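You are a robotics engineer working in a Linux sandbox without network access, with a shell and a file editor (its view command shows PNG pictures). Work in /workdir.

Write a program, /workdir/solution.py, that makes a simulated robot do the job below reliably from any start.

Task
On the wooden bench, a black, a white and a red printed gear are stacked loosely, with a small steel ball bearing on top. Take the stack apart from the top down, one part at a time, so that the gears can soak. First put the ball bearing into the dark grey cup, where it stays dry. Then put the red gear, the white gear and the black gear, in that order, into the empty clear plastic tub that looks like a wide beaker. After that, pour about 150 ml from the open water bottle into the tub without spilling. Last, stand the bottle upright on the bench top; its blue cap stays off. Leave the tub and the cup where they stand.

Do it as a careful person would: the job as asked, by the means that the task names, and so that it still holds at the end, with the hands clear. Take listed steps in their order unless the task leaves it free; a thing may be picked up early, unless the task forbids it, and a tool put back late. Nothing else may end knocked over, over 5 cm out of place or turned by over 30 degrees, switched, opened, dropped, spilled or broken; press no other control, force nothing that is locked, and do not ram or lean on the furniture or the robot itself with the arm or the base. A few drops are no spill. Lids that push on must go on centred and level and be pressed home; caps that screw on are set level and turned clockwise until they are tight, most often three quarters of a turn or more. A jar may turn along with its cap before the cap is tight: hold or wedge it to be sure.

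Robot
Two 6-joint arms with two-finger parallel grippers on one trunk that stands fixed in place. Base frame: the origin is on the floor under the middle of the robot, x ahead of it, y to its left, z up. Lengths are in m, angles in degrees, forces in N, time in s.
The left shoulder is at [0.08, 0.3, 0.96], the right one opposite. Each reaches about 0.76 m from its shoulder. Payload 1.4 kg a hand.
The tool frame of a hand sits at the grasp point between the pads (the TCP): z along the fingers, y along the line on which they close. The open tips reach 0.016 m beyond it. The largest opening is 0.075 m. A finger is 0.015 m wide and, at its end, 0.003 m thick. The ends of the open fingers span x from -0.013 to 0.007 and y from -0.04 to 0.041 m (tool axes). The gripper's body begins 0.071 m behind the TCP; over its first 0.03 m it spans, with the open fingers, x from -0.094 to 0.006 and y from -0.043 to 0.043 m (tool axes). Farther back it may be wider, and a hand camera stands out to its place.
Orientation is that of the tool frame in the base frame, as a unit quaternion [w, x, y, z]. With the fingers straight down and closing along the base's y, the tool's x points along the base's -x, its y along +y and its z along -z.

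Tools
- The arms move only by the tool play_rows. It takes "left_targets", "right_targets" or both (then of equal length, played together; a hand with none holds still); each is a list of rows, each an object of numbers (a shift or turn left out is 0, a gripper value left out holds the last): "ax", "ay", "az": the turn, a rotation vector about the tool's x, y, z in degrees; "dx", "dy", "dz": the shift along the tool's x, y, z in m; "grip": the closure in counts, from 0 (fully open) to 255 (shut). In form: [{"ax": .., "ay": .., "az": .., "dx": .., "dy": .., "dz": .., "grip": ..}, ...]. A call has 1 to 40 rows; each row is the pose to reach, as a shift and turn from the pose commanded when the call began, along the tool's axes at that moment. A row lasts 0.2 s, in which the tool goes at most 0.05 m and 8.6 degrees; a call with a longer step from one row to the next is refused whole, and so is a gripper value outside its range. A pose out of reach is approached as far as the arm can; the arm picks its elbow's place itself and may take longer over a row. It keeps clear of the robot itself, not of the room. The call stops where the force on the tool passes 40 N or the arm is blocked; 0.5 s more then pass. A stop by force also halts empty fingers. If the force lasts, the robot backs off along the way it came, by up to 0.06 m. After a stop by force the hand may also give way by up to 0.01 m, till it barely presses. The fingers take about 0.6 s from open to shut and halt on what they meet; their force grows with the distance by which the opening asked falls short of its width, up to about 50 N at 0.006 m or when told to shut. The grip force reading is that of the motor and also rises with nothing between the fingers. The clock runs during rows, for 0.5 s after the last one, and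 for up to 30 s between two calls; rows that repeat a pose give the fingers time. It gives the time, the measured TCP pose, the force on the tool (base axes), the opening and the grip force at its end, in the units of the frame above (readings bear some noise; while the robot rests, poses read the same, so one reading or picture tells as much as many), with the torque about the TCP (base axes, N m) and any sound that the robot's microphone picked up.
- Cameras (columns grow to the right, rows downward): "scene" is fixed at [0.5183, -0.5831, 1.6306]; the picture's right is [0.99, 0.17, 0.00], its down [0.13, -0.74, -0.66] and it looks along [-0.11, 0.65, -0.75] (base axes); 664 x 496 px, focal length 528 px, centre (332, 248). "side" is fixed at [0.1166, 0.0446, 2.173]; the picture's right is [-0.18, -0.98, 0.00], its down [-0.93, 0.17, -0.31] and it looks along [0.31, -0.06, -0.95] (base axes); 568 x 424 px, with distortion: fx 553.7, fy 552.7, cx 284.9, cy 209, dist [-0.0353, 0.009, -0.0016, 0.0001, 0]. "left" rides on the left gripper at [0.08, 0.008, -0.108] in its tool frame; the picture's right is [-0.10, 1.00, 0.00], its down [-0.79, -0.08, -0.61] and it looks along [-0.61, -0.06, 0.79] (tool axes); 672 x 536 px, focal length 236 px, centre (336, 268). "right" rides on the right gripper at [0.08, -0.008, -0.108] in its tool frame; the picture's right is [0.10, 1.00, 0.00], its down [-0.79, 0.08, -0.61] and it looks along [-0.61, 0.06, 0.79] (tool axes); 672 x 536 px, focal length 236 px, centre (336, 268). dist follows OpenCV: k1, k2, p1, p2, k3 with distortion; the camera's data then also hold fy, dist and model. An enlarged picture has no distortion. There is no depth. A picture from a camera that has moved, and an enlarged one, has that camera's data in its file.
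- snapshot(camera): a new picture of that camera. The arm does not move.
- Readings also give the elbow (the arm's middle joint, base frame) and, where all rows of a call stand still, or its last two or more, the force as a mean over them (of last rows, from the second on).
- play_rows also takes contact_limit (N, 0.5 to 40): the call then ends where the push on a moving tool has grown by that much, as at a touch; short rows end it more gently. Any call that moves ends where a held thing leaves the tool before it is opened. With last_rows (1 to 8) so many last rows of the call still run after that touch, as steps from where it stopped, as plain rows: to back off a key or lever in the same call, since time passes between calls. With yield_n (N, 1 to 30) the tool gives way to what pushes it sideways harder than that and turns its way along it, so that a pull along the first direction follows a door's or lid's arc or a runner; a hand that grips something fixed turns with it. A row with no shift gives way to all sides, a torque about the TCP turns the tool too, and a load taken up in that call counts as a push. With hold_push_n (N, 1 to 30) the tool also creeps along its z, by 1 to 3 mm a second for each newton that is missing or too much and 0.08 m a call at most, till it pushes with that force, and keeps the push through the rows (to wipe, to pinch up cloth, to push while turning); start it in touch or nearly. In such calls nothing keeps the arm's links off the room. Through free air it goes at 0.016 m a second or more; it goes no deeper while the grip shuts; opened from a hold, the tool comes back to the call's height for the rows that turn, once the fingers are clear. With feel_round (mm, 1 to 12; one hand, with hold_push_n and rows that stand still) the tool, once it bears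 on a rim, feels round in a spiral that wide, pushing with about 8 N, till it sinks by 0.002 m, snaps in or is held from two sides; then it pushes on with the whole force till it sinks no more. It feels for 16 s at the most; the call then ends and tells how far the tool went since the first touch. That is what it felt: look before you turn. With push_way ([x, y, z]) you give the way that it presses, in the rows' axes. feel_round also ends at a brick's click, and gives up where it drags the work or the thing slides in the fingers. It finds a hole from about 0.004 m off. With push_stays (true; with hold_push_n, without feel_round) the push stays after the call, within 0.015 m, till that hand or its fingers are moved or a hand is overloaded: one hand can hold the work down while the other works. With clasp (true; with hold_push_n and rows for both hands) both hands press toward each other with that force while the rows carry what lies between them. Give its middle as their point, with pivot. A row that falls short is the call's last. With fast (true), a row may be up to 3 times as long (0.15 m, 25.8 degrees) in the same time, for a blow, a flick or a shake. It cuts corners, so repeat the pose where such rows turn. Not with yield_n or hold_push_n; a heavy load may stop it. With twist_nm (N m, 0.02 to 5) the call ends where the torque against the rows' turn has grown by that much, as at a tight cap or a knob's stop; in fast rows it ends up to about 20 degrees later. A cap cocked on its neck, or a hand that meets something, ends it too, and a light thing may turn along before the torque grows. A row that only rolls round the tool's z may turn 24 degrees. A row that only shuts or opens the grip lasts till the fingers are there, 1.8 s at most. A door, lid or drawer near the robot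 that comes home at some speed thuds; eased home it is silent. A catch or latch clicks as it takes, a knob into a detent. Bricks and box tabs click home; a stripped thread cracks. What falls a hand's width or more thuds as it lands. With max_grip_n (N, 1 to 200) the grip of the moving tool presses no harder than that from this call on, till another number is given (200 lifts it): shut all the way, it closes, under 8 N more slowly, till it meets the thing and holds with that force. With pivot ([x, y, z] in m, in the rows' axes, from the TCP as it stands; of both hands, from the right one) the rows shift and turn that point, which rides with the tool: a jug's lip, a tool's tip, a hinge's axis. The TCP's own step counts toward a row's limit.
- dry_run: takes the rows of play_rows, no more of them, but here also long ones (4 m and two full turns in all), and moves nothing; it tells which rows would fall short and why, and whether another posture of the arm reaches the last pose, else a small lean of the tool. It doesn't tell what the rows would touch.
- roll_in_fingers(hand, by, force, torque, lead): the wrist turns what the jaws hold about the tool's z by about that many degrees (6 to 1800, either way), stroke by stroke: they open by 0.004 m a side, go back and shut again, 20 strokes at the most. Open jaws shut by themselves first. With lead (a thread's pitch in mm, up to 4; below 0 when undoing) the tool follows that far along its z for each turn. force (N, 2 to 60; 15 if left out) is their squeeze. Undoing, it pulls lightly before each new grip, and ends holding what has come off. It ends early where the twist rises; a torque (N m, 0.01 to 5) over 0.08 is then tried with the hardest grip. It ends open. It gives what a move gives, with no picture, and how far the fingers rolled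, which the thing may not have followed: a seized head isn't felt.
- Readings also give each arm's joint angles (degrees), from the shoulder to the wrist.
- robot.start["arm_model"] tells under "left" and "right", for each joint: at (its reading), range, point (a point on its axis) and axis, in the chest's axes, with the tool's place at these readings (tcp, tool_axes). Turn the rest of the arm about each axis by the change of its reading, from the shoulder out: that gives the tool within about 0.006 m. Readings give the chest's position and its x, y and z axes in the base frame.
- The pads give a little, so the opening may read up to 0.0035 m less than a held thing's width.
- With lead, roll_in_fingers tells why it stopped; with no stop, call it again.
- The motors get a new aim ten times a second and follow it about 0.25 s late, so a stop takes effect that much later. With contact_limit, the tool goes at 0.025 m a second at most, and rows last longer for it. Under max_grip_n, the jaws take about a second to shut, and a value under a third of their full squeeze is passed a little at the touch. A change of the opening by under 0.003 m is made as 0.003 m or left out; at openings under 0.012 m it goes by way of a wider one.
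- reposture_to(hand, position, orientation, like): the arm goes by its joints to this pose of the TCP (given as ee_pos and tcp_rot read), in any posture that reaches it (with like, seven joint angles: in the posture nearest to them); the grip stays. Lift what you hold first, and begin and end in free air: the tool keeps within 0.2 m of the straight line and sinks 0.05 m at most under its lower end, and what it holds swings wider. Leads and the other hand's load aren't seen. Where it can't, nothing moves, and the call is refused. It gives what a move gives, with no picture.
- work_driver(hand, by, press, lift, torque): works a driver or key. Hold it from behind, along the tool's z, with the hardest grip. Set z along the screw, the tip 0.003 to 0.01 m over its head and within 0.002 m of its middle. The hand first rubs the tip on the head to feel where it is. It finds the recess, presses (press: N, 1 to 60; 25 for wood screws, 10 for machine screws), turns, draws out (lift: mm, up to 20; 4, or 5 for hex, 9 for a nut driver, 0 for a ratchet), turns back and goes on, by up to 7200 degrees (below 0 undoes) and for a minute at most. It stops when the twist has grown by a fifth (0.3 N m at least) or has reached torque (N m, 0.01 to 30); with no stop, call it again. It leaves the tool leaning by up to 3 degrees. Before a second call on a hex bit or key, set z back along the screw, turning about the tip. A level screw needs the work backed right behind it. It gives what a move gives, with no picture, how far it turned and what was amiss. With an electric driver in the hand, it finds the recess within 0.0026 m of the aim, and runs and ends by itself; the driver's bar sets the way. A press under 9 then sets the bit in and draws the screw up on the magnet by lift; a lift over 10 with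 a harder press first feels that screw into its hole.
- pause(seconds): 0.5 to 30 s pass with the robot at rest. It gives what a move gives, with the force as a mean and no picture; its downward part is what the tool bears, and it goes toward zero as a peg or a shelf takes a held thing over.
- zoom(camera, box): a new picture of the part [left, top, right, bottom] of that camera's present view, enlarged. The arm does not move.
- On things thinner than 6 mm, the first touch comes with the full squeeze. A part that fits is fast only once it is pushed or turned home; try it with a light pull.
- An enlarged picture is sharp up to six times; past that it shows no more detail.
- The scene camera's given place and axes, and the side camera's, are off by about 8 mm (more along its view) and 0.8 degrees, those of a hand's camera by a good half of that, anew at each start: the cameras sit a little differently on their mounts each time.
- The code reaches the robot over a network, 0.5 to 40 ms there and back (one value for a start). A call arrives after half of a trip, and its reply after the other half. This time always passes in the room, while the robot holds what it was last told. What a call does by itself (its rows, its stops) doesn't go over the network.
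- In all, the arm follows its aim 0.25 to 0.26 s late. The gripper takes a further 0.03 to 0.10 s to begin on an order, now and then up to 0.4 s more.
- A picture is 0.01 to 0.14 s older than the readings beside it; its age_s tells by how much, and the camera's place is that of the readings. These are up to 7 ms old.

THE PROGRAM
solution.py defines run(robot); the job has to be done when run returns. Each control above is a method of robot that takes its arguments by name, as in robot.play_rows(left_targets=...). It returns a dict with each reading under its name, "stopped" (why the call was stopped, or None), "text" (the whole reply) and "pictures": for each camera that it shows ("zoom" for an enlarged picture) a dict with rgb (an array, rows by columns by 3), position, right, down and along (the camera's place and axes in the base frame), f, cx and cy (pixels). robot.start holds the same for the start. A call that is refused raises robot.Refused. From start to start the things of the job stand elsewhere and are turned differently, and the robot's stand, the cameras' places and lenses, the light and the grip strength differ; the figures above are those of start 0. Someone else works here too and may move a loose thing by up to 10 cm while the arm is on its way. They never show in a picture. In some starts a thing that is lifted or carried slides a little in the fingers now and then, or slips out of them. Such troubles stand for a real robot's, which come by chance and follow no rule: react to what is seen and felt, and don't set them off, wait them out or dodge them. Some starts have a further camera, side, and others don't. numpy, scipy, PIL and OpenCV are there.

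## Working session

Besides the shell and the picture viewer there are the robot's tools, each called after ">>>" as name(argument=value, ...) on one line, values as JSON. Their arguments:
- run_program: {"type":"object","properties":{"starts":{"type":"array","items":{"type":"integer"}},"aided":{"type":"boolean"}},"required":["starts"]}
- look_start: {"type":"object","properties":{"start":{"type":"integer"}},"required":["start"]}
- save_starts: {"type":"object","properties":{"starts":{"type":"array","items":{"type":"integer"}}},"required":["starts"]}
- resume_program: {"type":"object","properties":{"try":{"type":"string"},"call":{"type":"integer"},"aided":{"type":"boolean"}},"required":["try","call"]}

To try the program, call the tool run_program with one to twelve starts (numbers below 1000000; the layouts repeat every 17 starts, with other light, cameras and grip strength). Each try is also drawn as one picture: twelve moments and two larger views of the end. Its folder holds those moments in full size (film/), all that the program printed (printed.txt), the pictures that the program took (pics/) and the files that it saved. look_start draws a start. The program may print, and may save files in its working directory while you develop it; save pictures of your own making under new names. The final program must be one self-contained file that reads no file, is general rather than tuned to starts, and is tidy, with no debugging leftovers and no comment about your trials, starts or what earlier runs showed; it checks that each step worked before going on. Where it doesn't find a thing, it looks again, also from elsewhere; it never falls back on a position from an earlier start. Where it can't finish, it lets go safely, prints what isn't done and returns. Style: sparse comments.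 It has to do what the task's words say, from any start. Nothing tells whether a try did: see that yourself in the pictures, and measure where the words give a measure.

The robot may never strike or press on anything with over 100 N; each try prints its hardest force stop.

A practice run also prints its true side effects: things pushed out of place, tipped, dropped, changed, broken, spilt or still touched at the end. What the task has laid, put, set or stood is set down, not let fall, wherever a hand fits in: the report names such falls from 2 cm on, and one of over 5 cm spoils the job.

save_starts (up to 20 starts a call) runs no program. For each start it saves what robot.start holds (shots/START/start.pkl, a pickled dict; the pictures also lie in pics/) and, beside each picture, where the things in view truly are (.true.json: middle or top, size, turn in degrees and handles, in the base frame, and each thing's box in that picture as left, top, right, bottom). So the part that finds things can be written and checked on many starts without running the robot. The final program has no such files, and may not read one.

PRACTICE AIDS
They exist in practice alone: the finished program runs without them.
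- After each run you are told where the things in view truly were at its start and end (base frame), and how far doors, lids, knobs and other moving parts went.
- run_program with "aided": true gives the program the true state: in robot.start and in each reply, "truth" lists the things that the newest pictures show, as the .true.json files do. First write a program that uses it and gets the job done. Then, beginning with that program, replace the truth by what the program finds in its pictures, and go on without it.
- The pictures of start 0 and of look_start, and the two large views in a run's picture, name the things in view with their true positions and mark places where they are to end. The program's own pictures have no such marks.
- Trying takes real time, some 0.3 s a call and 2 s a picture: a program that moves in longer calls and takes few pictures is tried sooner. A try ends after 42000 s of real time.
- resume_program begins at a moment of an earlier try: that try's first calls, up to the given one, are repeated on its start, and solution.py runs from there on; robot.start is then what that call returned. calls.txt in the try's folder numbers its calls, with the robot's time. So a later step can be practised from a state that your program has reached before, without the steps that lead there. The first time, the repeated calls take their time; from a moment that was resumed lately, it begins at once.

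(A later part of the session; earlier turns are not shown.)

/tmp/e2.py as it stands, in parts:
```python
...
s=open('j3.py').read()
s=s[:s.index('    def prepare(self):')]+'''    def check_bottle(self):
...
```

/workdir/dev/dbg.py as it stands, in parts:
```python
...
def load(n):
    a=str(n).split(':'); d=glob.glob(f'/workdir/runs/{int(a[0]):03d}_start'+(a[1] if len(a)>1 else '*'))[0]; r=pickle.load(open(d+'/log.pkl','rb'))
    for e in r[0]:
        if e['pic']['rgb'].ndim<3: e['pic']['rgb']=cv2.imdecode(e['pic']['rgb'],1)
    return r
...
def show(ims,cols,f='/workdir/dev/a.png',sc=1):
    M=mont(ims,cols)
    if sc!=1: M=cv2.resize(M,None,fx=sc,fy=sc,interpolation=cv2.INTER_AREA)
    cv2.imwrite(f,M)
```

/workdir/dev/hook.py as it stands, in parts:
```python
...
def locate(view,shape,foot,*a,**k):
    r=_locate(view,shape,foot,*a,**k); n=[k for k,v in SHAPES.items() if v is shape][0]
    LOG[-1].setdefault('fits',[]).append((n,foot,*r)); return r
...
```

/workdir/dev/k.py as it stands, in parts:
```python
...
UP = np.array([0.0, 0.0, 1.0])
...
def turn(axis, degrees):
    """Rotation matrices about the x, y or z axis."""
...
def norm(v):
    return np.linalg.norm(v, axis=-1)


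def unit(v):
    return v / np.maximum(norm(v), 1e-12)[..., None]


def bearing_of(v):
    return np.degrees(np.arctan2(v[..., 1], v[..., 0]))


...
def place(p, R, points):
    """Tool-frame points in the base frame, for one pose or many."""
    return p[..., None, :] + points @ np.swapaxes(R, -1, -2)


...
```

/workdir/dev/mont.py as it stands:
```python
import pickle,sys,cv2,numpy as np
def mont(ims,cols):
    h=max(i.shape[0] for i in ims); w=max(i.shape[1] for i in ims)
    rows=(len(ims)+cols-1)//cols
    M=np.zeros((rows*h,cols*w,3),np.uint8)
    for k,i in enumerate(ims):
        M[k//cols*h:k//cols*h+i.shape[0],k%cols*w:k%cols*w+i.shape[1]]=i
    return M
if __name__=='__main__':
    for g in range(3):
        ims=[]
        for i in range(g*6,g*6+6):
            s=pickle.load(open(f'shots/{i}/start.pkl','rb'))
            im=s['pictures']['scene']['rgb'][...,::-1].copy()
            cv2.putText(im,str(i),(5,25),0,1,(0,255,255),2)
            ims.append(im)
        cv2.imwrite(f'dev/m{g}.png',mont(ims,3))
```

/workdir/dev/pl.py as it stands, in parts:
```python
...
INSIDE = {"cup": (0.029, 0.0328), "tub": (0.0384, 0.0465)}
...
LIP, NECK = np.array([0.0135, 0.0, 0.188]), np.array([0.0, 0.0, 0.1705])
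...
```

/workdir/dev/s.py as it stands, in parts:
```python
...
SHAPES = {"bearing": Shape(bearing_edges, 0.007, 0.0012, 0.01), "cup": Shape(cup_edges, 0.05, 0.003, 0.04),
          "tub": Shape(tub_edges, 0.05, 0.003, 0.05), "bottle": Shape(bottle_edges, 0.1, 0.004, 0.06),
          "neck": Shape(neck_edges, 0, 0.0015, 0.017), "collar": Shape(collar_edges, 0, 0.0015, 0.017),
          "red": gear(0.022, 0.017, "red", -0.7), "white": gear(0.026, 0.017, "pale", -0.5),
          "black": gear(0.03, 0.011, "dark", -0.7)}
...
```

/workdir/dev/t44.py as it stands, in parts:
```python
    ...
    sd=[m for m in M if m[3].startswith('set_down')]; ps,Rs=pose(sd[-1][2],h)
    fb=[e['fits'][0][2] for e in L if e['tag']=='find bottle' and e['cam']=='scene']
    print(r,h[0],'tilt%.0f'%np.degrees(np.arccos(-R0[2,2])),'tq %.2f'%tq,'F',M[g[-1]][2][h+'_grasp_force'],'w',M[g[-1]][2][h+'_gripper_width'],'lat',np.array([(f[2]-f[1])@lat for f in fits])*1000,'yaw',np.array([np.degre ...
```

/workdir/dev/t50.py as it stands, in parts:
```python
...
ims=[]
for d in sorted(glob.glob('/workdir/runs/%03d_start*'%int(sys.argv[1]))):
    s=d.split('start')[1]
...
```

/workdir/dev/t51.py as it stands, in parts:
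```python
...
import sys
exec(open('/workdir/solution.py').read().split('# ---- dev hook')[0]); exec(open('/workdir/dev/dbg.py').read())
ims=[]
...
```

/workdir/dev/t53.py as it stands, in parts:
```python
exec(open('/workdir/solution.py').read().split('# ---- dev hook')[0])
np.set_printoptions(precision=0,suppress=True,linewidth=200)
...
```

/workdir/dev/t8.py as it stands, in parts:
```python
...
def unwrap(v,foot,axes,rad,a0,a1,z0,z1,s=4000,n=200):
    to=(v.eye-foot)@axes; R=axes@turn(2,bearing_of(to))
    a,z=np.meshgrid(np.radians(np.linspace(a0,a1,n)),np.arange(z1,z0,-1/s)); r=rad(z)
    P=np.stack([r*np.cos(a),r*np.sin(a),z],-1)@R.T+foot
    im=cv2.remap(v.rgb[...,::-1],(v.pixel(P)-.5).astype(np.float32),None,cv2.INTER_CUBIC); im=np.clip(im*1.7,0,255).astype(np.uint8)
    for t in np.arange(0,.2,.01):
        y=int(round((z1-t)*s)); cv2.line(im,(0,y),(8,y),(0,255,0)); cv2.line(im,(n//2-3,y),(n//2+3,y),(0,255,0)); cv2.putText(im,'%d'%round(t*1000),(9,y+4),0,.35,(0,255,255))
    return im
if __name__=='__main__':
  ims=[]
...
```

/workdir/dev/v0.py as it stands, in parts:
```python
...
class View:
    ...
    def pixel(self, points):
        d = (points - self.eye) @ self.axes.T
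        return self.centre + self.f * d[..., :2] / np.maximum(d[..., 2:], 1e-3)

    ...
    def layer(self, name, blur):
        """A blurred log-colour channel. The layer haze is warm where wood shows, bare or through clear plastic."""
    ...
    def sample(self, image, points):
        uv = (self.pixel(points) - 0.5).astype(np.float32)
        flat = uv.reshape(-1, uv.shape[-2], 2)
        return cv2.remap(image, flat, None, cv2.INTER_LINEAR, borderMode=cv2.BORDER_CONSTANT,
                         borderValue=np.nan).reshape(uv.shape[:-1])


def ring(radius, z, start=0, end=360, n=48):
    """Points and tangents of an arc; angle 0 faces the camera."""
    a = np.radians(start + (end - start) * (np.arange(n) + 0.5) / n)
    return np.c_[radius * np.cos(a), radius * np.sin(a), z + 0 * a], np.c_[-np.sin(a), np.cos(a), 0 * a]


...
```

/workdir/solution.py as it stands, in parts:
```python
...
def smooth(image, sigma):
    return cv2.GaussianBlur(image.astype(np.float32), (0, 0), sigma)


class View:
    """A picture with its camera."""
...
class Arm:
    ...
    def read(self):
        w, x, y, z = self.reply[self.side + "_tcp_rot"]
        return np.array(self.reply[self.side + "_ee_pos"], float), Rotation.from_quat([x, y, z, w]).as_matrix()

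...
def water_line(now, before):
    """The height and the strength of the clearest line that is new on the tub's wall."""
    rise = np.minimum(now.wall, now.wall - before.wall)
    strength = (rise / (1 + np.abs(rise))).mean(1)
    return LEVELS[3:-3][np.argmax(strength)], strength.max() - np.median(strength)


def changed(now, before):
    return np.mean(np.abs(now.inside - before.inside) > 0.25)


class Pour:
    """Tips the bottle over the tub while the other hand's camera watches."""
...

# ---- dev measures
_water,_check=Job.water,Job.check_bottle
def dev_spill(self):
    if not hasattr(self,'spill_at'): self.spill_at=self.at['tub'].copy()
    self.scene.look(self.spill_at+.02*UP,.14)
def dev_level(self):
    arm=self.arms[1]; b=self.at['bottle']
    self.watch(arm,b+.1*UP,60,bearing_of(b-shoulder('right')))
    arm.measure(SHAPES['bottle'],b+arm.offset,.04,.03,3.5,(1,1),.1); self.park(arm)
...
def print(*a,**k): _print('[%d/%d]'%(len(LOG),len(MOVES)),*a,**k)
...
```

View /workdir/dev/a.png

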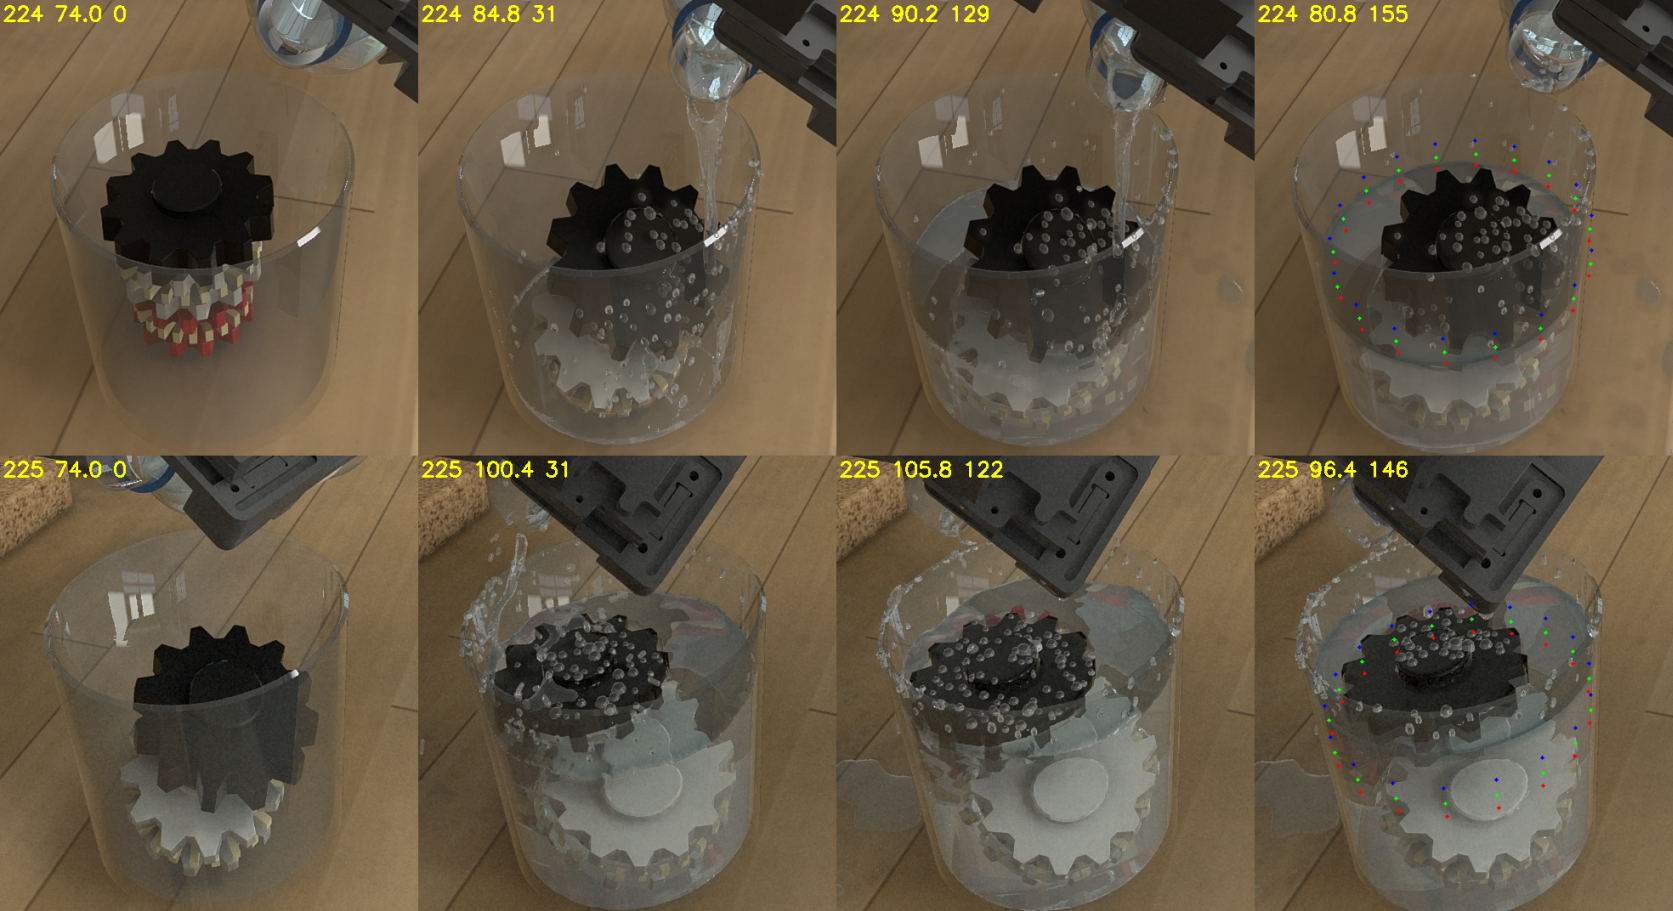

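```bash
cd /workdir/dev
cat > fl.py <<'E'
# helper: replay fill pictures. frames(run) -> list of (tip, poured, View), seen
exec(open('/workdir/solution.py').read().split('# ---- dev')[0]); exec(open('/workdir/dev/dbg.py').read())
np.set_printoptions(precision=2,suppress=True,linewidth=220)
def frames(run):
    L,M,S=load(run); F=S.get('fill') or []
    return [(f[1],f[2],View(L[f[0]]['pic']),L[f[0]]['read']) for f in F],S.get('pour')
class Fake:
    def __init__(s,v): s.v=v
    def look(s,*a): return s.v
def lookof(v,seen):
    p=Pour.__new__(Pour); p.watcher=Fake(v); p.seen=seen; return Pour.look(p)
def picture(v,text=''):
    im=np.clip(255*(v.rgb[...,::-1]/255.)**.8,0,255).astype(np.uint8)
    if v.axes[1,2]>0: im=im[::-1,::-1]
    im=im[:,90:-90].copy(); cv2.putText(im,text,(3,24),0,.8,(0,255,255),2); return im
RUNS=['29:230','29:231','29:229','29:217']+['30:%d'%s for s in range(219,226)]
E
cat > t54.py <<'E'
exec(open('fl.py').read())
for run in RUNS:
    F,P=frames(run); K=[lookof(f[2],P['seen']) for f in F]
    print(run,' '.join('%.1f:%.0f/%.0f/%.0f@%.0f'%(F[i][0],100*changed(K[i],K[i-1]),100*changed(K[i],K[0]),*(np.array(water_line(K[i],K[0]))[::-1]*[100,1000])) for i in range(2,len(F))))
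show([picture(F[i][2],'%.1f'%F[i][0]) for i in range(6,24,2)]+[picture(F[25][2],'%.1f'%F[25][0])],5,sc=.66)
E
python3 t54.py
```

```text
29:230 75.2:0/0/4@44 76.4:0/0/4@41 77.6:0/0/5@41 78.8:0/0/4@44 80.0:0/0/5@23 81.2:0/0/4@55 82.4:0/0/4@42 83.6:2/3/5@54 84.8:12/16/5@45 85.4:44/48/7@38 86.0:55/55/15@39 86.6:44/57/16@25 87.2:39/62/24@25 87.8:26/64/19@18 88.4:23/64/14@18 89.0:10/63/22@24 89.6:14/63/28@30 90.2:25/64/36@33 90.8:25/66/31@36 91.4:32/69/44@38 92.0:27/69/54@40 82.0:36/76/47@41 82.0:31/72/58@42 82.0:29/65/63@41
29:231 75.2:0/0/2@18 76.4:0/0/4@41 77.6:0/0/2@39 78.8:0/0/4@34 80.0:0/0/3@34 81.2:0/0/4@34 82.4:0/0/4@34 83.6:1/1/4@34 84.8:4/7/4@18 85.4:3/7/5@34 86.0:6/9/5@32 86.6:7/15/6@33 87.2:3/19/8@33 87.8:1/19/16@18 88.4:3/20/21@18 89.0:4/23/22@22 89.6:2/24/29@25 90.2:2/24/26@28 90.8:6/28/23@30 91.4:5/30/32@34 92.0:3/32/43@38 92.6:26/52/24@38 93.2:2/52/40@42 83.2:4/53/49@42 83.2:1/55/49@42 83.2:1/53/49@42
29:229 75.2:0/0/4@40 76.4:2/2/5@47 77.6:0/3/4@43 78.8:0/2/4@41 80.0:2/5/6@47 81.2:2/5/5@40 82.4:43/43/9@40 83.0:24/45/8@31 83.6:5/50/7@31 84.2:1/47/9@31 84.8:16/52/7@53 85.4:16/56/7@32 86.0:4/51/11@26 86.6:7/56/20@28 87.2:7/57/18@30 87.8:3/53/30@33 88.4:17/55/44@37 89.0:2/55/46@38 89.6:10/55/59@41 79.6:26/54/64@42 79.6:5/53/69@45 79.6:1/54/64@45
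29:217 75.2:0/0/7@51 76.4:0/0/6@50 77.6:0/0/7@51 78.8:0/0/6@51 80.0:0/0/6@51 81.2:0/0/6@51 82.4:0/0/7@51 83.6:0/0/6@51 84.8:4/2/6@51 86.0:1/4/5@46 87.2:8/8/7@51 87.8:32/34/7@50 88.4:10/39/9@50 89.0:16/32/7@50 89.6:6/35/9@19 90.2:3/35/14@22 90.8:2/35/12@25 91.4:5/35/19@29 92.0:6/36/12@30 92.6:7/35/10@35 93.2:9/36/17@39 93.8:6/35/26@40 83.8:8/38/23@42 83.8:10/36/29@43 83.8:5/37/26@43
30:219 75.2:0/0/6@35 76.4:0/0/5@35 77.6:0/0/6@29 78.8:0/0/6@29 80.0:0/0/5@37 81.2:0/0/5@34 82.4:0/0/5@34 83.6:13/12/8@32 84.2:22/32/12@32 84.8:7/37/12@32 85.4:4/40/12@32 86.0:2/36/12@32 86.6:2/43/10@23 87.2:2/49/12@23 87.8:4/49/15@23 88.4:4/44/21@25 89.0:3/43/18@28 89.6:4/45/34@32 90.2:8/49/35@34 90.8:3/54/36@36 91.4:4/58/39@39 81.4:27/49/38@41 81.4:0/46/39@41 81.4:0/47/40@41
30:220 75.2:0/1/7@26 76.4:0/2/6@45 77.6:5/7/10@38 78.2:13/24/8@34 78.8:3/18/7@24 79.4:37/36/8@31 80.0:10/40/6@33 80.6:4/42/8@31 81.2:4/38/9@32 81.8:2/43/12@31 82.4:8/39/12@33 83.0:3/42/11@18 83.6:19/55/18@20 84.2:16/58/11@24 84.8:2/57/19@24 85.4:2/56/14@26 86.0:4/58/12@32 86.6:3/61/23@32 87.2:5/58/20@36 87.8:2/59/28@38 88.4:6/63/31@40 78.4:15/57/51@44 78.4:0/57/51@44 78.4:0/58/50@44
30:221 75.2:0/0/5@45 76.4:0/0/4@55 77.6:3/4/8@55 78.8:7/9/5@41 79.4:2/11/8@43 80.0:14/19/7@42 80.6:21/28/10@45 81.2:14/45/12@45 81.8:38/22/12@48 82.4:5/34/10@48 83.0:9/33/17@47 83.6:7/25/18@19 84.2:3/27/14@47 84.8:2/34/14@47 85.4:6/36/14@27 86.0:6/40/16@47 86.6:4/40/16@47 87.2:8/33/24@35 87.8:8/46/25@37 88.4:8/42/21@40 78.4:11/49/26@42 78.4:9/47/25@42 78.4:4/50/26@43
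30:222 75.2:0/0/5@31 76.4:0/0/4@28 77.6:0/0/4@31 78.8:0/0/4@26 80.0:0/0/4@31 81.2:0/0/4@31 82.4:0/0/7@26 83.6:0/0/5@26 84.8:3/3/6@31 86.0:2/3/5@31 87.2:11/10/10@30 87.8:15/18/16@29 88.4:14/20/16@28 89.0:9/22/14@29 89.6:10/22/14@31 90.2:8/23/16@31 90.8:4/24/15@31 91.4:1/23/13@31 92.0:2/24/14@31 92.6:3/22/13@27 93.2:2/23/24@27 93.8:3/24/46@31 94.4:2/25/43@34 95.0:8/32/48@37 95.6:9/27/59@40 85.6:34/50/65@41 85.6:14/37/63@41 85.6:17/49/61@41
30:223 75.2:0/1/5@52 76.4:0/1/5@38 77.6:0/1/8@52 78.8:0/0/6@38 80.0:0/0/5@38 81.2:0/1/7@38 82.4:3/7/11@44 83.6:14/20/11@43 84.2:4/24/8@43 84.8:3/24/7@20 85.4:19/35/13@38 86.0:7/32/10@38 86.6:2/32/11@18 87.2:6/42/17@19 87.8:6/35/20@21 88.4:7/49/18@23 89.0:2/41/15@28 89.6:3/43/17@30 90.2:6/40/20@34 90.8:5/43/23@35 91.4:4/42/31@39 81.4:22/49/51@42 81.4:0/50/51@42 81.4:0/45/49@42
30:224 75.2:0/0/6@50 76.4:1/0/6@48 77.6:0/0/5@50 78.8:0/0/6@50 80.0:0/0/6@50 81.2:0/0/11@40 82.4:8/6/9@40 83.0:2/8/8@40 83.6:13/19/8@49 84.2:54/57/9@51 84.8:23/64/6@51 85.4:7/63/6@33 86.0:8/62/8@51 86.6:4/63/11@22 87.2:5/61/15@24 87.8:10/61/9@28 88.4:8/62/16@31 89.0:10/65/20@33 89.6:6/63/21@36 90.2:8/64/14@37 90.8:8/65/21@41 80.8:26/62/27@41 80.8:0/64/25@41 80.8:0/63/25@41
30:225 75.2:0/2/5@38 76.4:1/3/5@36 77.6:0/7/6@37 78.8:1/2/7@37 80.0:0/4/7@37 81.2:0/7/6@37 82.4:0/9/5@34 83.6:0/4/6@37 84.8:0/5/6@33 86.0:3/8/6@39 87.2:1/12/8@25 88.4:3/8/10@39 89.6:1/12/8@31 90.8:1/9/8@35 92.0:1/11/21@23 93.2:1/12/17@27 94.4:2/9/31@31 95.6:2/13/41@36 96.8:3/17/56@41 98.0:18/31/66@44 98.6:28/35/56@49 99.2:53/71/55@52 99.8:27/75/43@53 100.4:23/76/45@54 101.0:23/82/28@55 101.6:25/81/40@56 102.2:30/69/41@57 102.8:21/74/31@56 103.4:11/72/32@57 104.0:12/73/13@49 104.6:11/73/13@57 105.2:12/73/12@51 105.8:15/77/15@52 106.4:22/73/8@54 96.4:22/73/9@53 96.4:14/68/9@52 96.4:17/74/13@53
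```

View /workdir/dev/a.png

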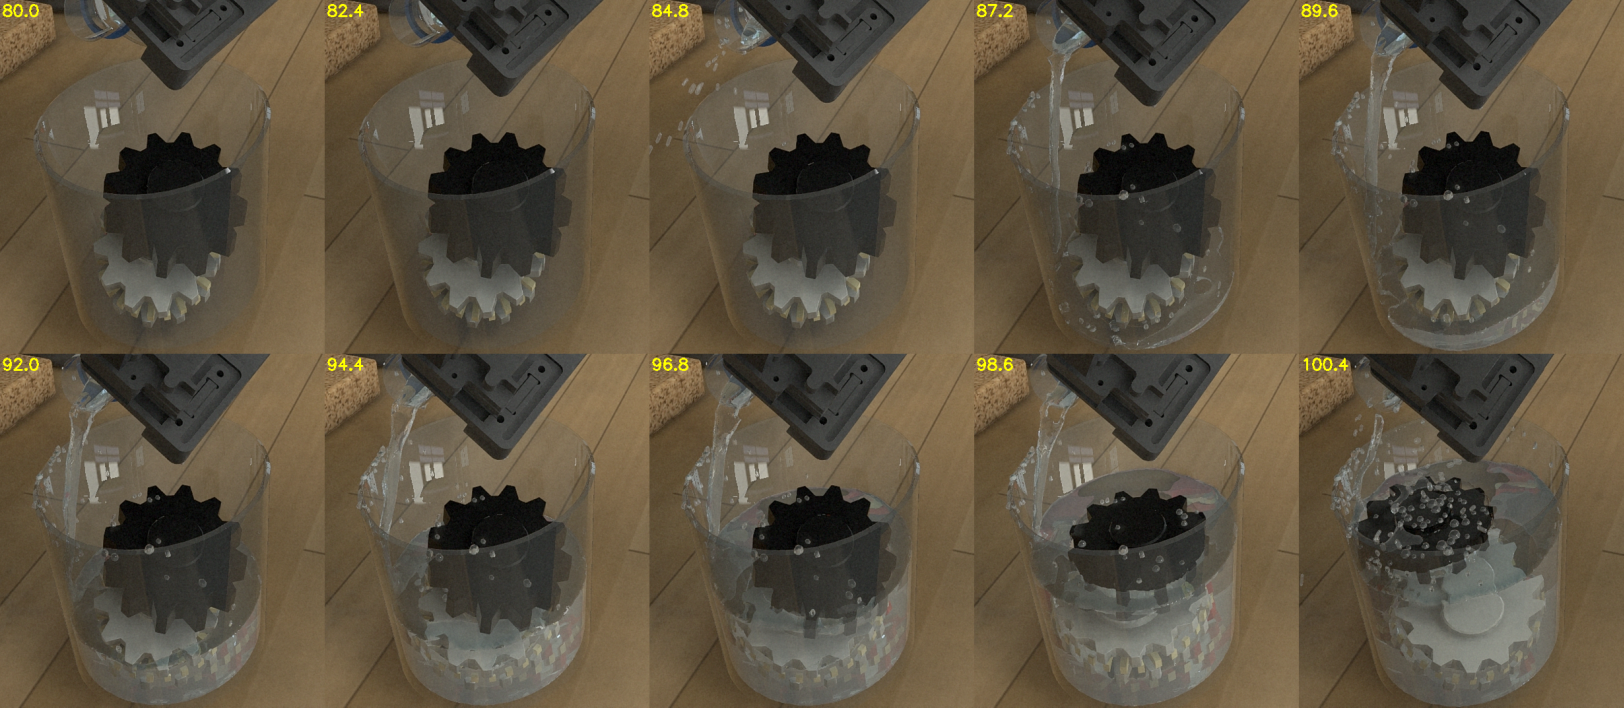

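```bash
cd /workdir/dev; cat > t55.py <<'E'
exec(open('fl.py').read())
import pickle
RUNS+=['26:86','26:98','26:101','26:72']
D={}
for run in RUNS:
    F,P=frames(run); seen=P['seen']; v=F[0][2]
    R=turn(2,bearing_of(v.eye-seen))
    pts=np.array([ring(r,z,n=120)[0] for z in np.arange(.003,.05,.003) for r in np.interp(z,[.003,.075],INSIDE['tub'])*np.array([.5,.75,1])])
    X=[f[2].sample(f[2].layer('light',1.5)-f[2].layer('light',6),place(seen,R,pts)) for f in F]
    for th in (.06,.1):
        print(run,th,' '.join('%.1f:%.1f'%(F[i][0],100*np.mean(np.abs(X[i]-X[i-1])>th)) for i in range(2,min(len(F),17))))
E
python3 t55.py
```

```text
29:230 0.06 75.2:0.7 76.4:3.3 77.6:0.8 78.8:1.1 80.0:0.6 81.2:0.8 82.4:1.1 83.6:7.1 84.8:16.4 85.4:52.1 86.0:63.5 86.6:63.3 87.2:56.9 87.8:55.8 88.4:49.8
29:230 0.1 75.2:0.1 76.4:0.6 77.6:0.1 78.8:0.3 80.0:0.2 81.2:0.2 82.4:0.4 83.6:3.5 84.8:8.9 85.4:38.1 86.0:47.0 86.6:47.5 87.2:42.5 87.8:39.5 88.4:34.9
29:231 0.06 75.2:0.2 76.4:1.2 77.6:0.3 78.8:0.3 80.0:0.4 81.2:0.5 82.4:0.1 83.6:2.3 84.8:8.7 85.4:12.4 86.0:20.4 86.6:14.8 87.2:11.0 87.8:8.9 88.4:12.8
29:231 0.1 75.2:0.1 76.4:0.3 77.6:0.0 78.8:0.0 80.0:0.0 81.2:0.1 82.4:0.0 83.6:1.0 84.8:4.3 85.4:5.9 86.0:10.7 86.6:7.5 87.2:5.6 87.8:3.9 88.4:6.2
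29:229 0.06 75.2:0.5 76.4:9.1 77.6:0.5 78.8:2.0 80.0:9.3 81.2:11.0 82.4:53.2 83.0:42.3 83.6:15.7 84.2:9.5 84.8:28.4 85.4:36.4 86.0:16.1 86.6:22.9 87.2:22.9
29:229 0.1 75.2:0.1 76.4:4.0 77.6:0.1 78.8:0.8 80.0:3.8 81.2:5.7 82.4:38.3 83.0:30.4 83.6:8.6 84.2:5.3 84.8:18.0 85.4:22.8 86.0:8.0 86.6:13.5 87.2:13.8
29:217 0.06 75.2:1.0 76.4:1.2 77.6:1.7 78.8:0.6 80.0:0.4 81.2:0.6 82.4:0.2 83.6:2.1 84.8:8.0 86.0:9.5 87.2:20.6 87.8:47.9 88.4:26.4 89.0:29.8 89.6:14.6
29:217 0.1 75.2:0.1 76.4:0.2 77.6:0.3 78.8:0.2 80.0:0.1 81.2:0.1 82.4:0.0 83.6:0.4 84.8:3.7 86.0:4.2 87.2:10.1 87.8:32.9 88.4:15.1 89.0:17.2 89.6:7.3
30:219 0.06 75.2:0.5 76.4:0.7 77.6:0.9 78.8:1.1 80.0:0.8 81.2:0.9 82.4:1.3 83.6:25.3 84.2:40.0 84.8:24.9 85.4:15.6 86.0:9.9 86.6:15.6 87.2:13.1 87.8:12.8
30:219 0.1 75.2:0.1 76.4:0.1 77.6:0.1 78.8:0.2 80.0:0.2 81.2:0.0 82.4:0.2 83.6:13.8 84.2:25.7 84.8:14.4 85.4:8.7 86.0:5.1 86.6:6.4 87.2:6.6 87.8:7.5
30:220 0.06 75.2:6.7 76.4:8.6 77.6:10.0 78.2:12.3 78.8:16.4 79.4:47.3 80.0:17.9 80.6:16.2 81.2:14.2 81.8:10.8 82.4:15.8 83.0:12.9 83.6:22.9 84.2:26.7 84.8:13.3
30:220 0.1 75.2:1.9 76.4:2.4 77.6:4.4 78.2:6.3 78.8:7.3 79.4:34.2 80.0:8.8 80.6:7.5 81.2:6.4 81.8:4.2 82.4:7.6 83.0:5.6 83.6:12.6 84.2:16.1 84.8:6.5
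30:221 0.06 75.2:2.2 76.4:2.1 77.6:7.4 78.8:16.8 79.4:11.4 80.0:21.7 80.6:37.9 81.2:24.3 81.8:42.0 82.4:15.3 83.0:19.1 83.6:19.4 84.2:15.7 84.8:15.1 85.4:19.5
30:221 0.1 75.2:0.6 76.4:0.5 77.6:3.4 78.8:9.9 79.4:5.9 80.0:11.5 80.6:21.8 81.2:13.7 81.8:26.9 82.4:7.0 83.0:10.5 83.6:8.9 84.2:7.8 84.8:7.2 85.4:10.0
30:222 0.06 75.2:1.5 76.4:2.4 77.6:2.7 78.8:1.9 80.0:2.1 81.2:1.5 82.4:1.8 83.6:1.7 84.8:11.2 86.0:7.9 87.2:18.6 87.8:40.4 88.4:21.5 89.0:20.3 89.6:23.1
30:222 0.1 75.2:0.1 76.4:0.1 77.6:0.2 78.8:0.2 80.0:0.0 81.2:0.2 82.4:0.1 83.6:0.1 84.8:5.4 86.0:3.4 87.2:10.1 87.8:25.5 88.4:12.8 89.0:12.4 89.6:14.4
30:223 0.06 75.2:4.8 76.4:3.4 77.6:2.9 78.8:4.0 80.0:4.3 81.2:3.9 82.4:8.4 83.6:18.4 84.2:18.2 84.8:15.7 85.4:38.1 86.0:18.5 86.6:11.2 87.2:14.4 87.8:20.4
30:223 0.1 75.2:1.0 76.4:0.6 77.6:0.6 78.8:0.5 80.0:0.8 81.2:0.6 82.4:3.3 83.6:9.2 84.2:9.1 84.8:7.5 85.4:22.7 86.0:10.5 86.6:4.5 87.2:7.0 87.8:10.2
30:224 0.06 75.2:1.4 76.4:1.6 77.6:1.4 78.8:0.8 80.0:0.8 81.2:3.8 82.4:18.4 83.0:9.1 83.6:32.3 84.2:57.7 84.8:30.3 85.4:17.0 86.0:19.6 86.6:15.0 87.2:16.3
30:224 0.1 75.2:0.3 76.4:0.2 77.6:0.2 78.8:0.3 80.0:0.1 81.2:1.1 82.4:9.3 83.0:3.8 83.6:19.4 84.2:41.0 84.8:19.9 85.4:9.9 86.0:11.5 86.6:7.8 87.2:8.9
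30:225 0.06 75.2:6.4 76.4:6.7 77.6:6.4 78.8:6.7 80.0:6.0 81.2:6.9 82.4:6.8 83.6:6.3 84.8:7.2 86.0:12.1 87.2:10.7 88.4:16.6 89.6:11.6 90.8:12.3 92.0:13.6
30:225 0.1 75.2:1.9 76.4:1.9 77.6:2.0 78.8:1.9 80.0:1.8 81.2:2.3 82.4:2.4 83.6:2.1 84.8:2.6 86.0:5.3 87.2:4.1 88.4:7.7 89.6:4.4 90.8:5.1 92.0:5.8
26:86 0.06 77.6:4.6 78.8:8.5 80.0:3.8 81.2:4.1 82.4:4.3 83.6:6.7 84.8:4.7 86.0:4.8 87.2:6.8 88.4:4.9 89.6:8.4 90.8:12.9 91.4:47.8 92.0:18.8 92.6:12.8
26:86 0.1 77.6:0.7 78.8:2.8 80.0:0.5 81.2:0.6 82.4:0.7 83.6:1.5 84.8:0.6 86.0:0.8 87.2:1.1 88.4:1.5 89.6:3.1 90.8:5.3 91.4:34.9 92.0:9.0 92.6:4.9
26:98 0.06 77.6:5.6 78.8:6.9 80.0:6.3 81.2:5.6 82.4:5.9 83.6:7.1 84.8:7.6 86.0:9.8 87.2:21.1 87.8:49.7 88.4:48.7 89.0:57.6 89.6:20.3 90.2:27.3 90.8:25.6
26:98 0.1 77.6:1.7 78.8:1.8 80.0:1.8 81.2:1.7 82.4:1.6 83.6:2.0 84.8:2.7 86.0:3.6 87.2:10.7 87.8:34.4 88.4:32.5 89.0:41.1 89.6:11.2 90.2:15.5 90.8:14.1
26:101 0.06 77.6:0.9 78.8:0.7 80.0:0.8 81.2:0.8 82.4:2.7 83.6:1.3 84.8:12.8 85.4:19.5 86.0:52.8 86.6:43.0 87.2:16.6 87.8:18.1 88.4:17.3 89.0:15.3 89.6:20.1
26:101 0.1 77.6:0.1 78.8:0.0 80.0:0.1 81.2:0.1 82.4:0.6 83.6:0.3 84.8:8.8 85.4:12.6 86.0:38.1 86.6:28.5 87.2:7.5 87.8:10.5 88.4:11.0 89.0:8.0 89.6:12.1
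26:72 0.06 77.6:0.9 78.8:2.8 80.0:7.9 80.6:10.7 81.2:35.4 81.8:10.7 82.4:9.8 83.0:15.7 83.6:8.4 84.2:5.8 84.8:11.9 85.4:9.2 86.0:7.8 86.6:11.6 87.2:12.0
26:72 0.1 77.6:0.5 78.8:1.2 80.0:3.6 80.6:4.8 81.2:23.1 81.8:4.9 82.4:4.3 83.0:6.5 83.6:3.3 84.2:2.0 84.8:5.6 85.4:4.1 86.0:3.5 86.6:5.3 87.2:5.9
```

```bash
cd /workdir/dev; cat > t21.py <<'E'
import sys
exec(open('/workdir/solution.py').read().split('# ---- dev')[0]); exec(open('/workdir/dev/dbg.py').read())
exec(open('t8.py').read().split("if __name__")[0].split('\n',1)[1])
ims=[]
for run in sys.argv[1:]:
    L=load(run)[0]; idx=[i for i,e in enumerate(L) if e['tag']=='find bottle' and e['cam']=='scene']
    lev=[i for i,e in enumerate(L) if e['tag'].startswith('dev_level') and e.get('fits')]
    for i in (idx[0],(lev or idx)[-1]):
        n,g,f,A,s=L[i]['fits'][0]; im=unwrap(View(L[i]['pic']),f,A,lambda z:.0315+0*z,135,225,.02,.13,n=110); ims.append(im)
        cv2.putText(im,run,(30,430),0,.5,(0,0,255),2)
show(ims,14)
E
python3 t21.py 30:219 30:220 30:221 30:222 30:223 30:224 30:225; cp a.png b.png
cat > t56.py <<'E'
# t56.py run -> bench round the tub after the pour (top) and its difference to before (below)
import sys
exec(open('fl.py').read()); ims=[];dif=[]
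for d in sorted(glob.glob('/workdir/runs/%03d_start*'%int(sys.argv[1]))):
    s=d.split('start')[1]; L=load(sys.argv[1]+':'+s)[0]; P=[e['pic']['rgb'] for e in L if e['tag'].startswith('dev_spill')]
    if len(P)<2 or not any(e['tag'].startswith('fill') for e in L): continue
    a,b=(np.log(smooth(p,1.5)+8) for p in (P[0],P[-1])); x=b-a; x-=np.median(x,(0,1))
    im=np.clip(128+500*x[...,::-1],0,255).astype(np.uint8); cv2.putText(im,s,(3,30),0,1,(0,255,255),2); ims.append(im)
show(ims,4,sc=.6)
E
python3 t56.py 30
```

```text
(no output)
```

View /workdir/dev/b.png

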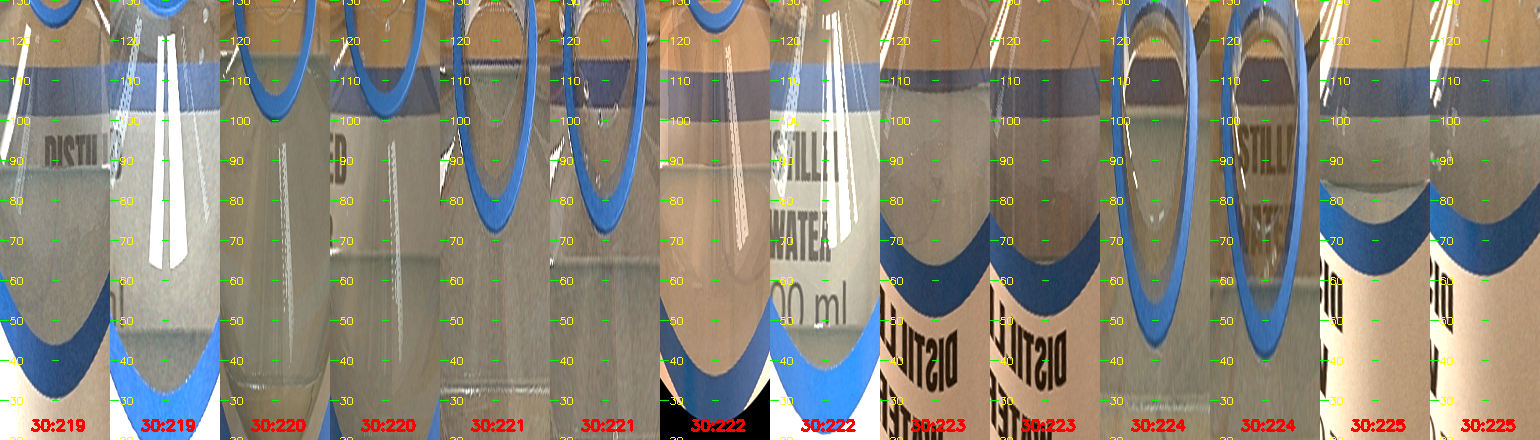

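View /workdir/dev/a.png

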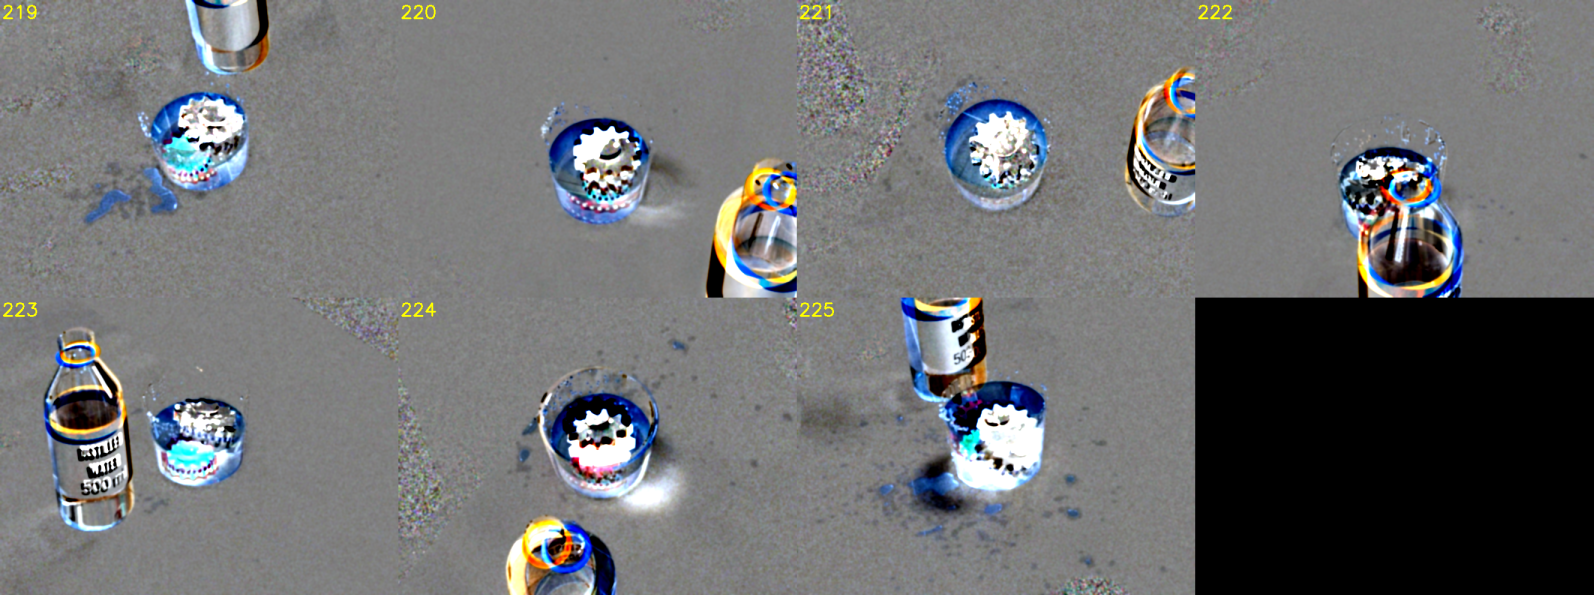

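```bash
cd /workdir/dev; cat > t57.py <<'E'
exec(open('fl.py').read())
ims=[]
for run in sys.argv[1:] or RUNS:
    F,P=frames(run); seen=P['seen']; k=[i for i,f in enumerate(F) if f[1]>0][3]
    if run=='30:225': k=14
    v=F[k][2]; a,b,c=(.026,.035,.004) if run<'30' else (.026,.0315,.006)
    side=(P['gap']-P['way']+180)%360-180
    lip=turn(2,P['way'])@([a,b,0]*turn(2,side+np.clip(90*np.sign(side)-side,-45,45))[:,0]-[c,0,0])
    v.rgb=v.rgb.copy()
    for z in (.092,.075,.054,.03):
        u,w=v.pixel(seen+lip+z*UP); cv2.circle(v.rgb,(int(u),int(w)),3,(0,255,0),-1)
    for u,w in v.pixel(seen+ring(.049,.075,n=40)[0]): cv2.circle(v.rgb,(int(u),int(w)),1,(255,0,0),-1)
    ims.append(picture(v,'%s g%.0f w%.0f'%(run,P['gap'],P['way']))[:330])
show(ims,4,sc=.85)
E
python3 t57.py
```

```text
(no output)
```

View /workdir/dev/a.png

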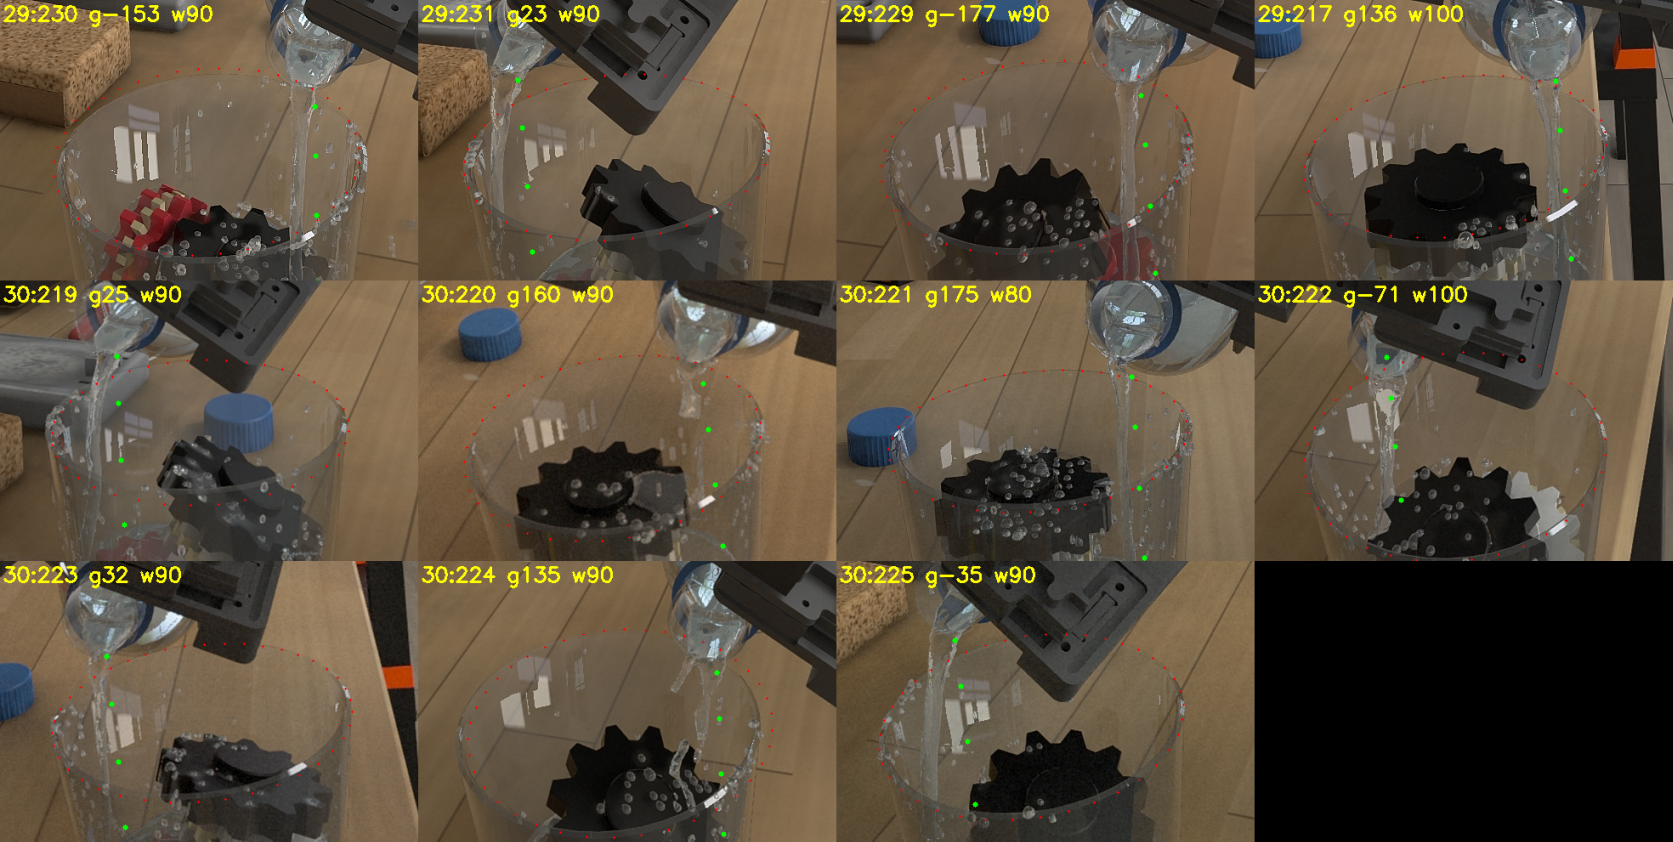

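```bash
cd /workdir/dev; cat > t58.py <<'E'
exec(open('fl.py').read())
ims=[]
for run in sys.argv[1:] or RUNS:
    F,P=frames(run); seen=P['seen']; out=[]
    a,b,c=(.026,.035,.004) if run<'30' else (.026,.0315,.006)
    side=(P['gap']-P['way']+180)%360-180; W=turn(2,P['way'])
    lip=W@([a,b,0]*turn(2,side+np.clip(90*np.sign(side)-side,-45,45))[:,0]-[c,0,0])
    for k in (3,5,7,9,13):
        tip,_,v,rd=F[k]; R=W@turn(1,tip); neck=seen+lip+np.interp(tip,[74,78,82,86,90,94],[.105,.099,.096,.092,.089,.087])*UP+R@(NECK-LIP)
        f,A,s=locate(v,SHAPES['collar'],neck,R,.012,.004,1)
        ray=unit(neck-v.eye); h=unit(np.cross(ray,UP)); up=np.cross(h,ray); d=f-v.eye; d=d*norm(neck-v.eye)/norm(d)+v.eye-neck
        out.append('%.0f:%.2f(%.1f,%.1f)'%(tip,s,1000*d@h,1000*d@up))
    print(run,'cam %.0f'%(bearing_of(v.eye-seen)-P['way']),'g%.0f'%P['gap'],*out)
E
python3 t58.py
```

```text
29:230 cam 20 g-153 76:0.12(-1.2,2.3) 79:0.11(-1.9,2.9) 81:0.12(-2.4,1.7) 84:0.12(-2.3,2.2) 87:0.12(-3.6,4.3)
29:231 cam 19 g23 76:0.11(-2.7,1.6) 79:0.10(-1.5,3.4) 81:0.09(-2.6,1.1) 84:0.08(-2.5,0.4) 87:0.07(-2.3,1.5)
29:229 cam 21 g-177 76:0.12(-0.4,-2.4) 79:0.11(-0.8,-1.8) 81:0.10(-1.6,-0.4) 83:0.11(-1.7,-0.3) 85:0.12(-3.2,0.9)
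29:217 cam 1 g136 76:0.14(-1.2,2.0) 79:0.15(-0.8,0.1) 81:0.15(-1.4,-0.8) 84:0.15(-1.1,-0.0) 88:0.15(-2.3,1.4)
30:219 cam 17 g25 76:0.13(-3.1,-1.5) 79:0.12(-3.0,0.0) 81:0.11(-2.7,-0.9) 84:0.09(-3.7,-0.6) 86:0.08(-3.7,0.1)
30:220 cam 22 g160 76:0.11(-0.9,-1.4) 78:0.09(-0.8,-0.5) 79:0.11(-1.5,-1.6) 81:0.09(-2.9,0.1) 83:0.10(-1.0,-0.1)
30:221 cam 19 g175 76:0.16(-0.4,0.1) 79:0.15(-0.7,1.2) 80:0.15(-1.7,1.6) 81:0.15(-1.3,0.3) 84:0.15(-0.9,1.2)
30:222 cam 10 g-71 76:0.09(-0.3,-6.5) 79:0.11(-0.6,-9.2) 81:0.11(0.5,-8.4) 84:0.10(-0.9,-8.5) 88:0.07(-0.7,-8.1)
30:223 cam 9 g32 76:0.13(-1.8,-1.7) 79:0.13(-1.1,-1.9) 81:0.12(-1.3,-2.6) 84:0.11(-1.6,-2.2) 86:0.12(-1.8,-1.1)
30:224 cam 18 g135 76:0.11(-0.7,-2.3) 79:0.11(-3.0,-0.3) 81:0.12(-3.1,0.1) 83:0.12(-1.6,-0.8) 85:0.13(-2.5,0.9)
30:225 cam 32 g-35 76:0.10(-2.5,-0.0) 79:0.10(-2.2,1.4) 81:0.08(-1.6,1.4) 84:0.07(-1.6,1.2) 88:0.04(0.1,2.5)
```

```bash
cd /workdir/dev; cat > t59.py <<'E'
# t59.py run:start i j k ... -> whole fill frames
exec(open('fl.py').read())
F,P=frames(sys.argv[1]); ims=[]
for i in map(int,sys.argv[2:]):
    v=F[i][2]; im=np.clip(255*(v.rgb[...,::-1]/255.)**.8,0,255).astype(np.uint8)[::-1,::-1].copy(); cv2.putText(im,'%.1f'%F[i][0],(3,24),0,.8,(0,255,255),2); ims.append(im)
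show(ims,4,sc=.62)
E
python3 t59.py 30:219 7 8 9 10 11 14 21 -1
```

```text
(no output)
```

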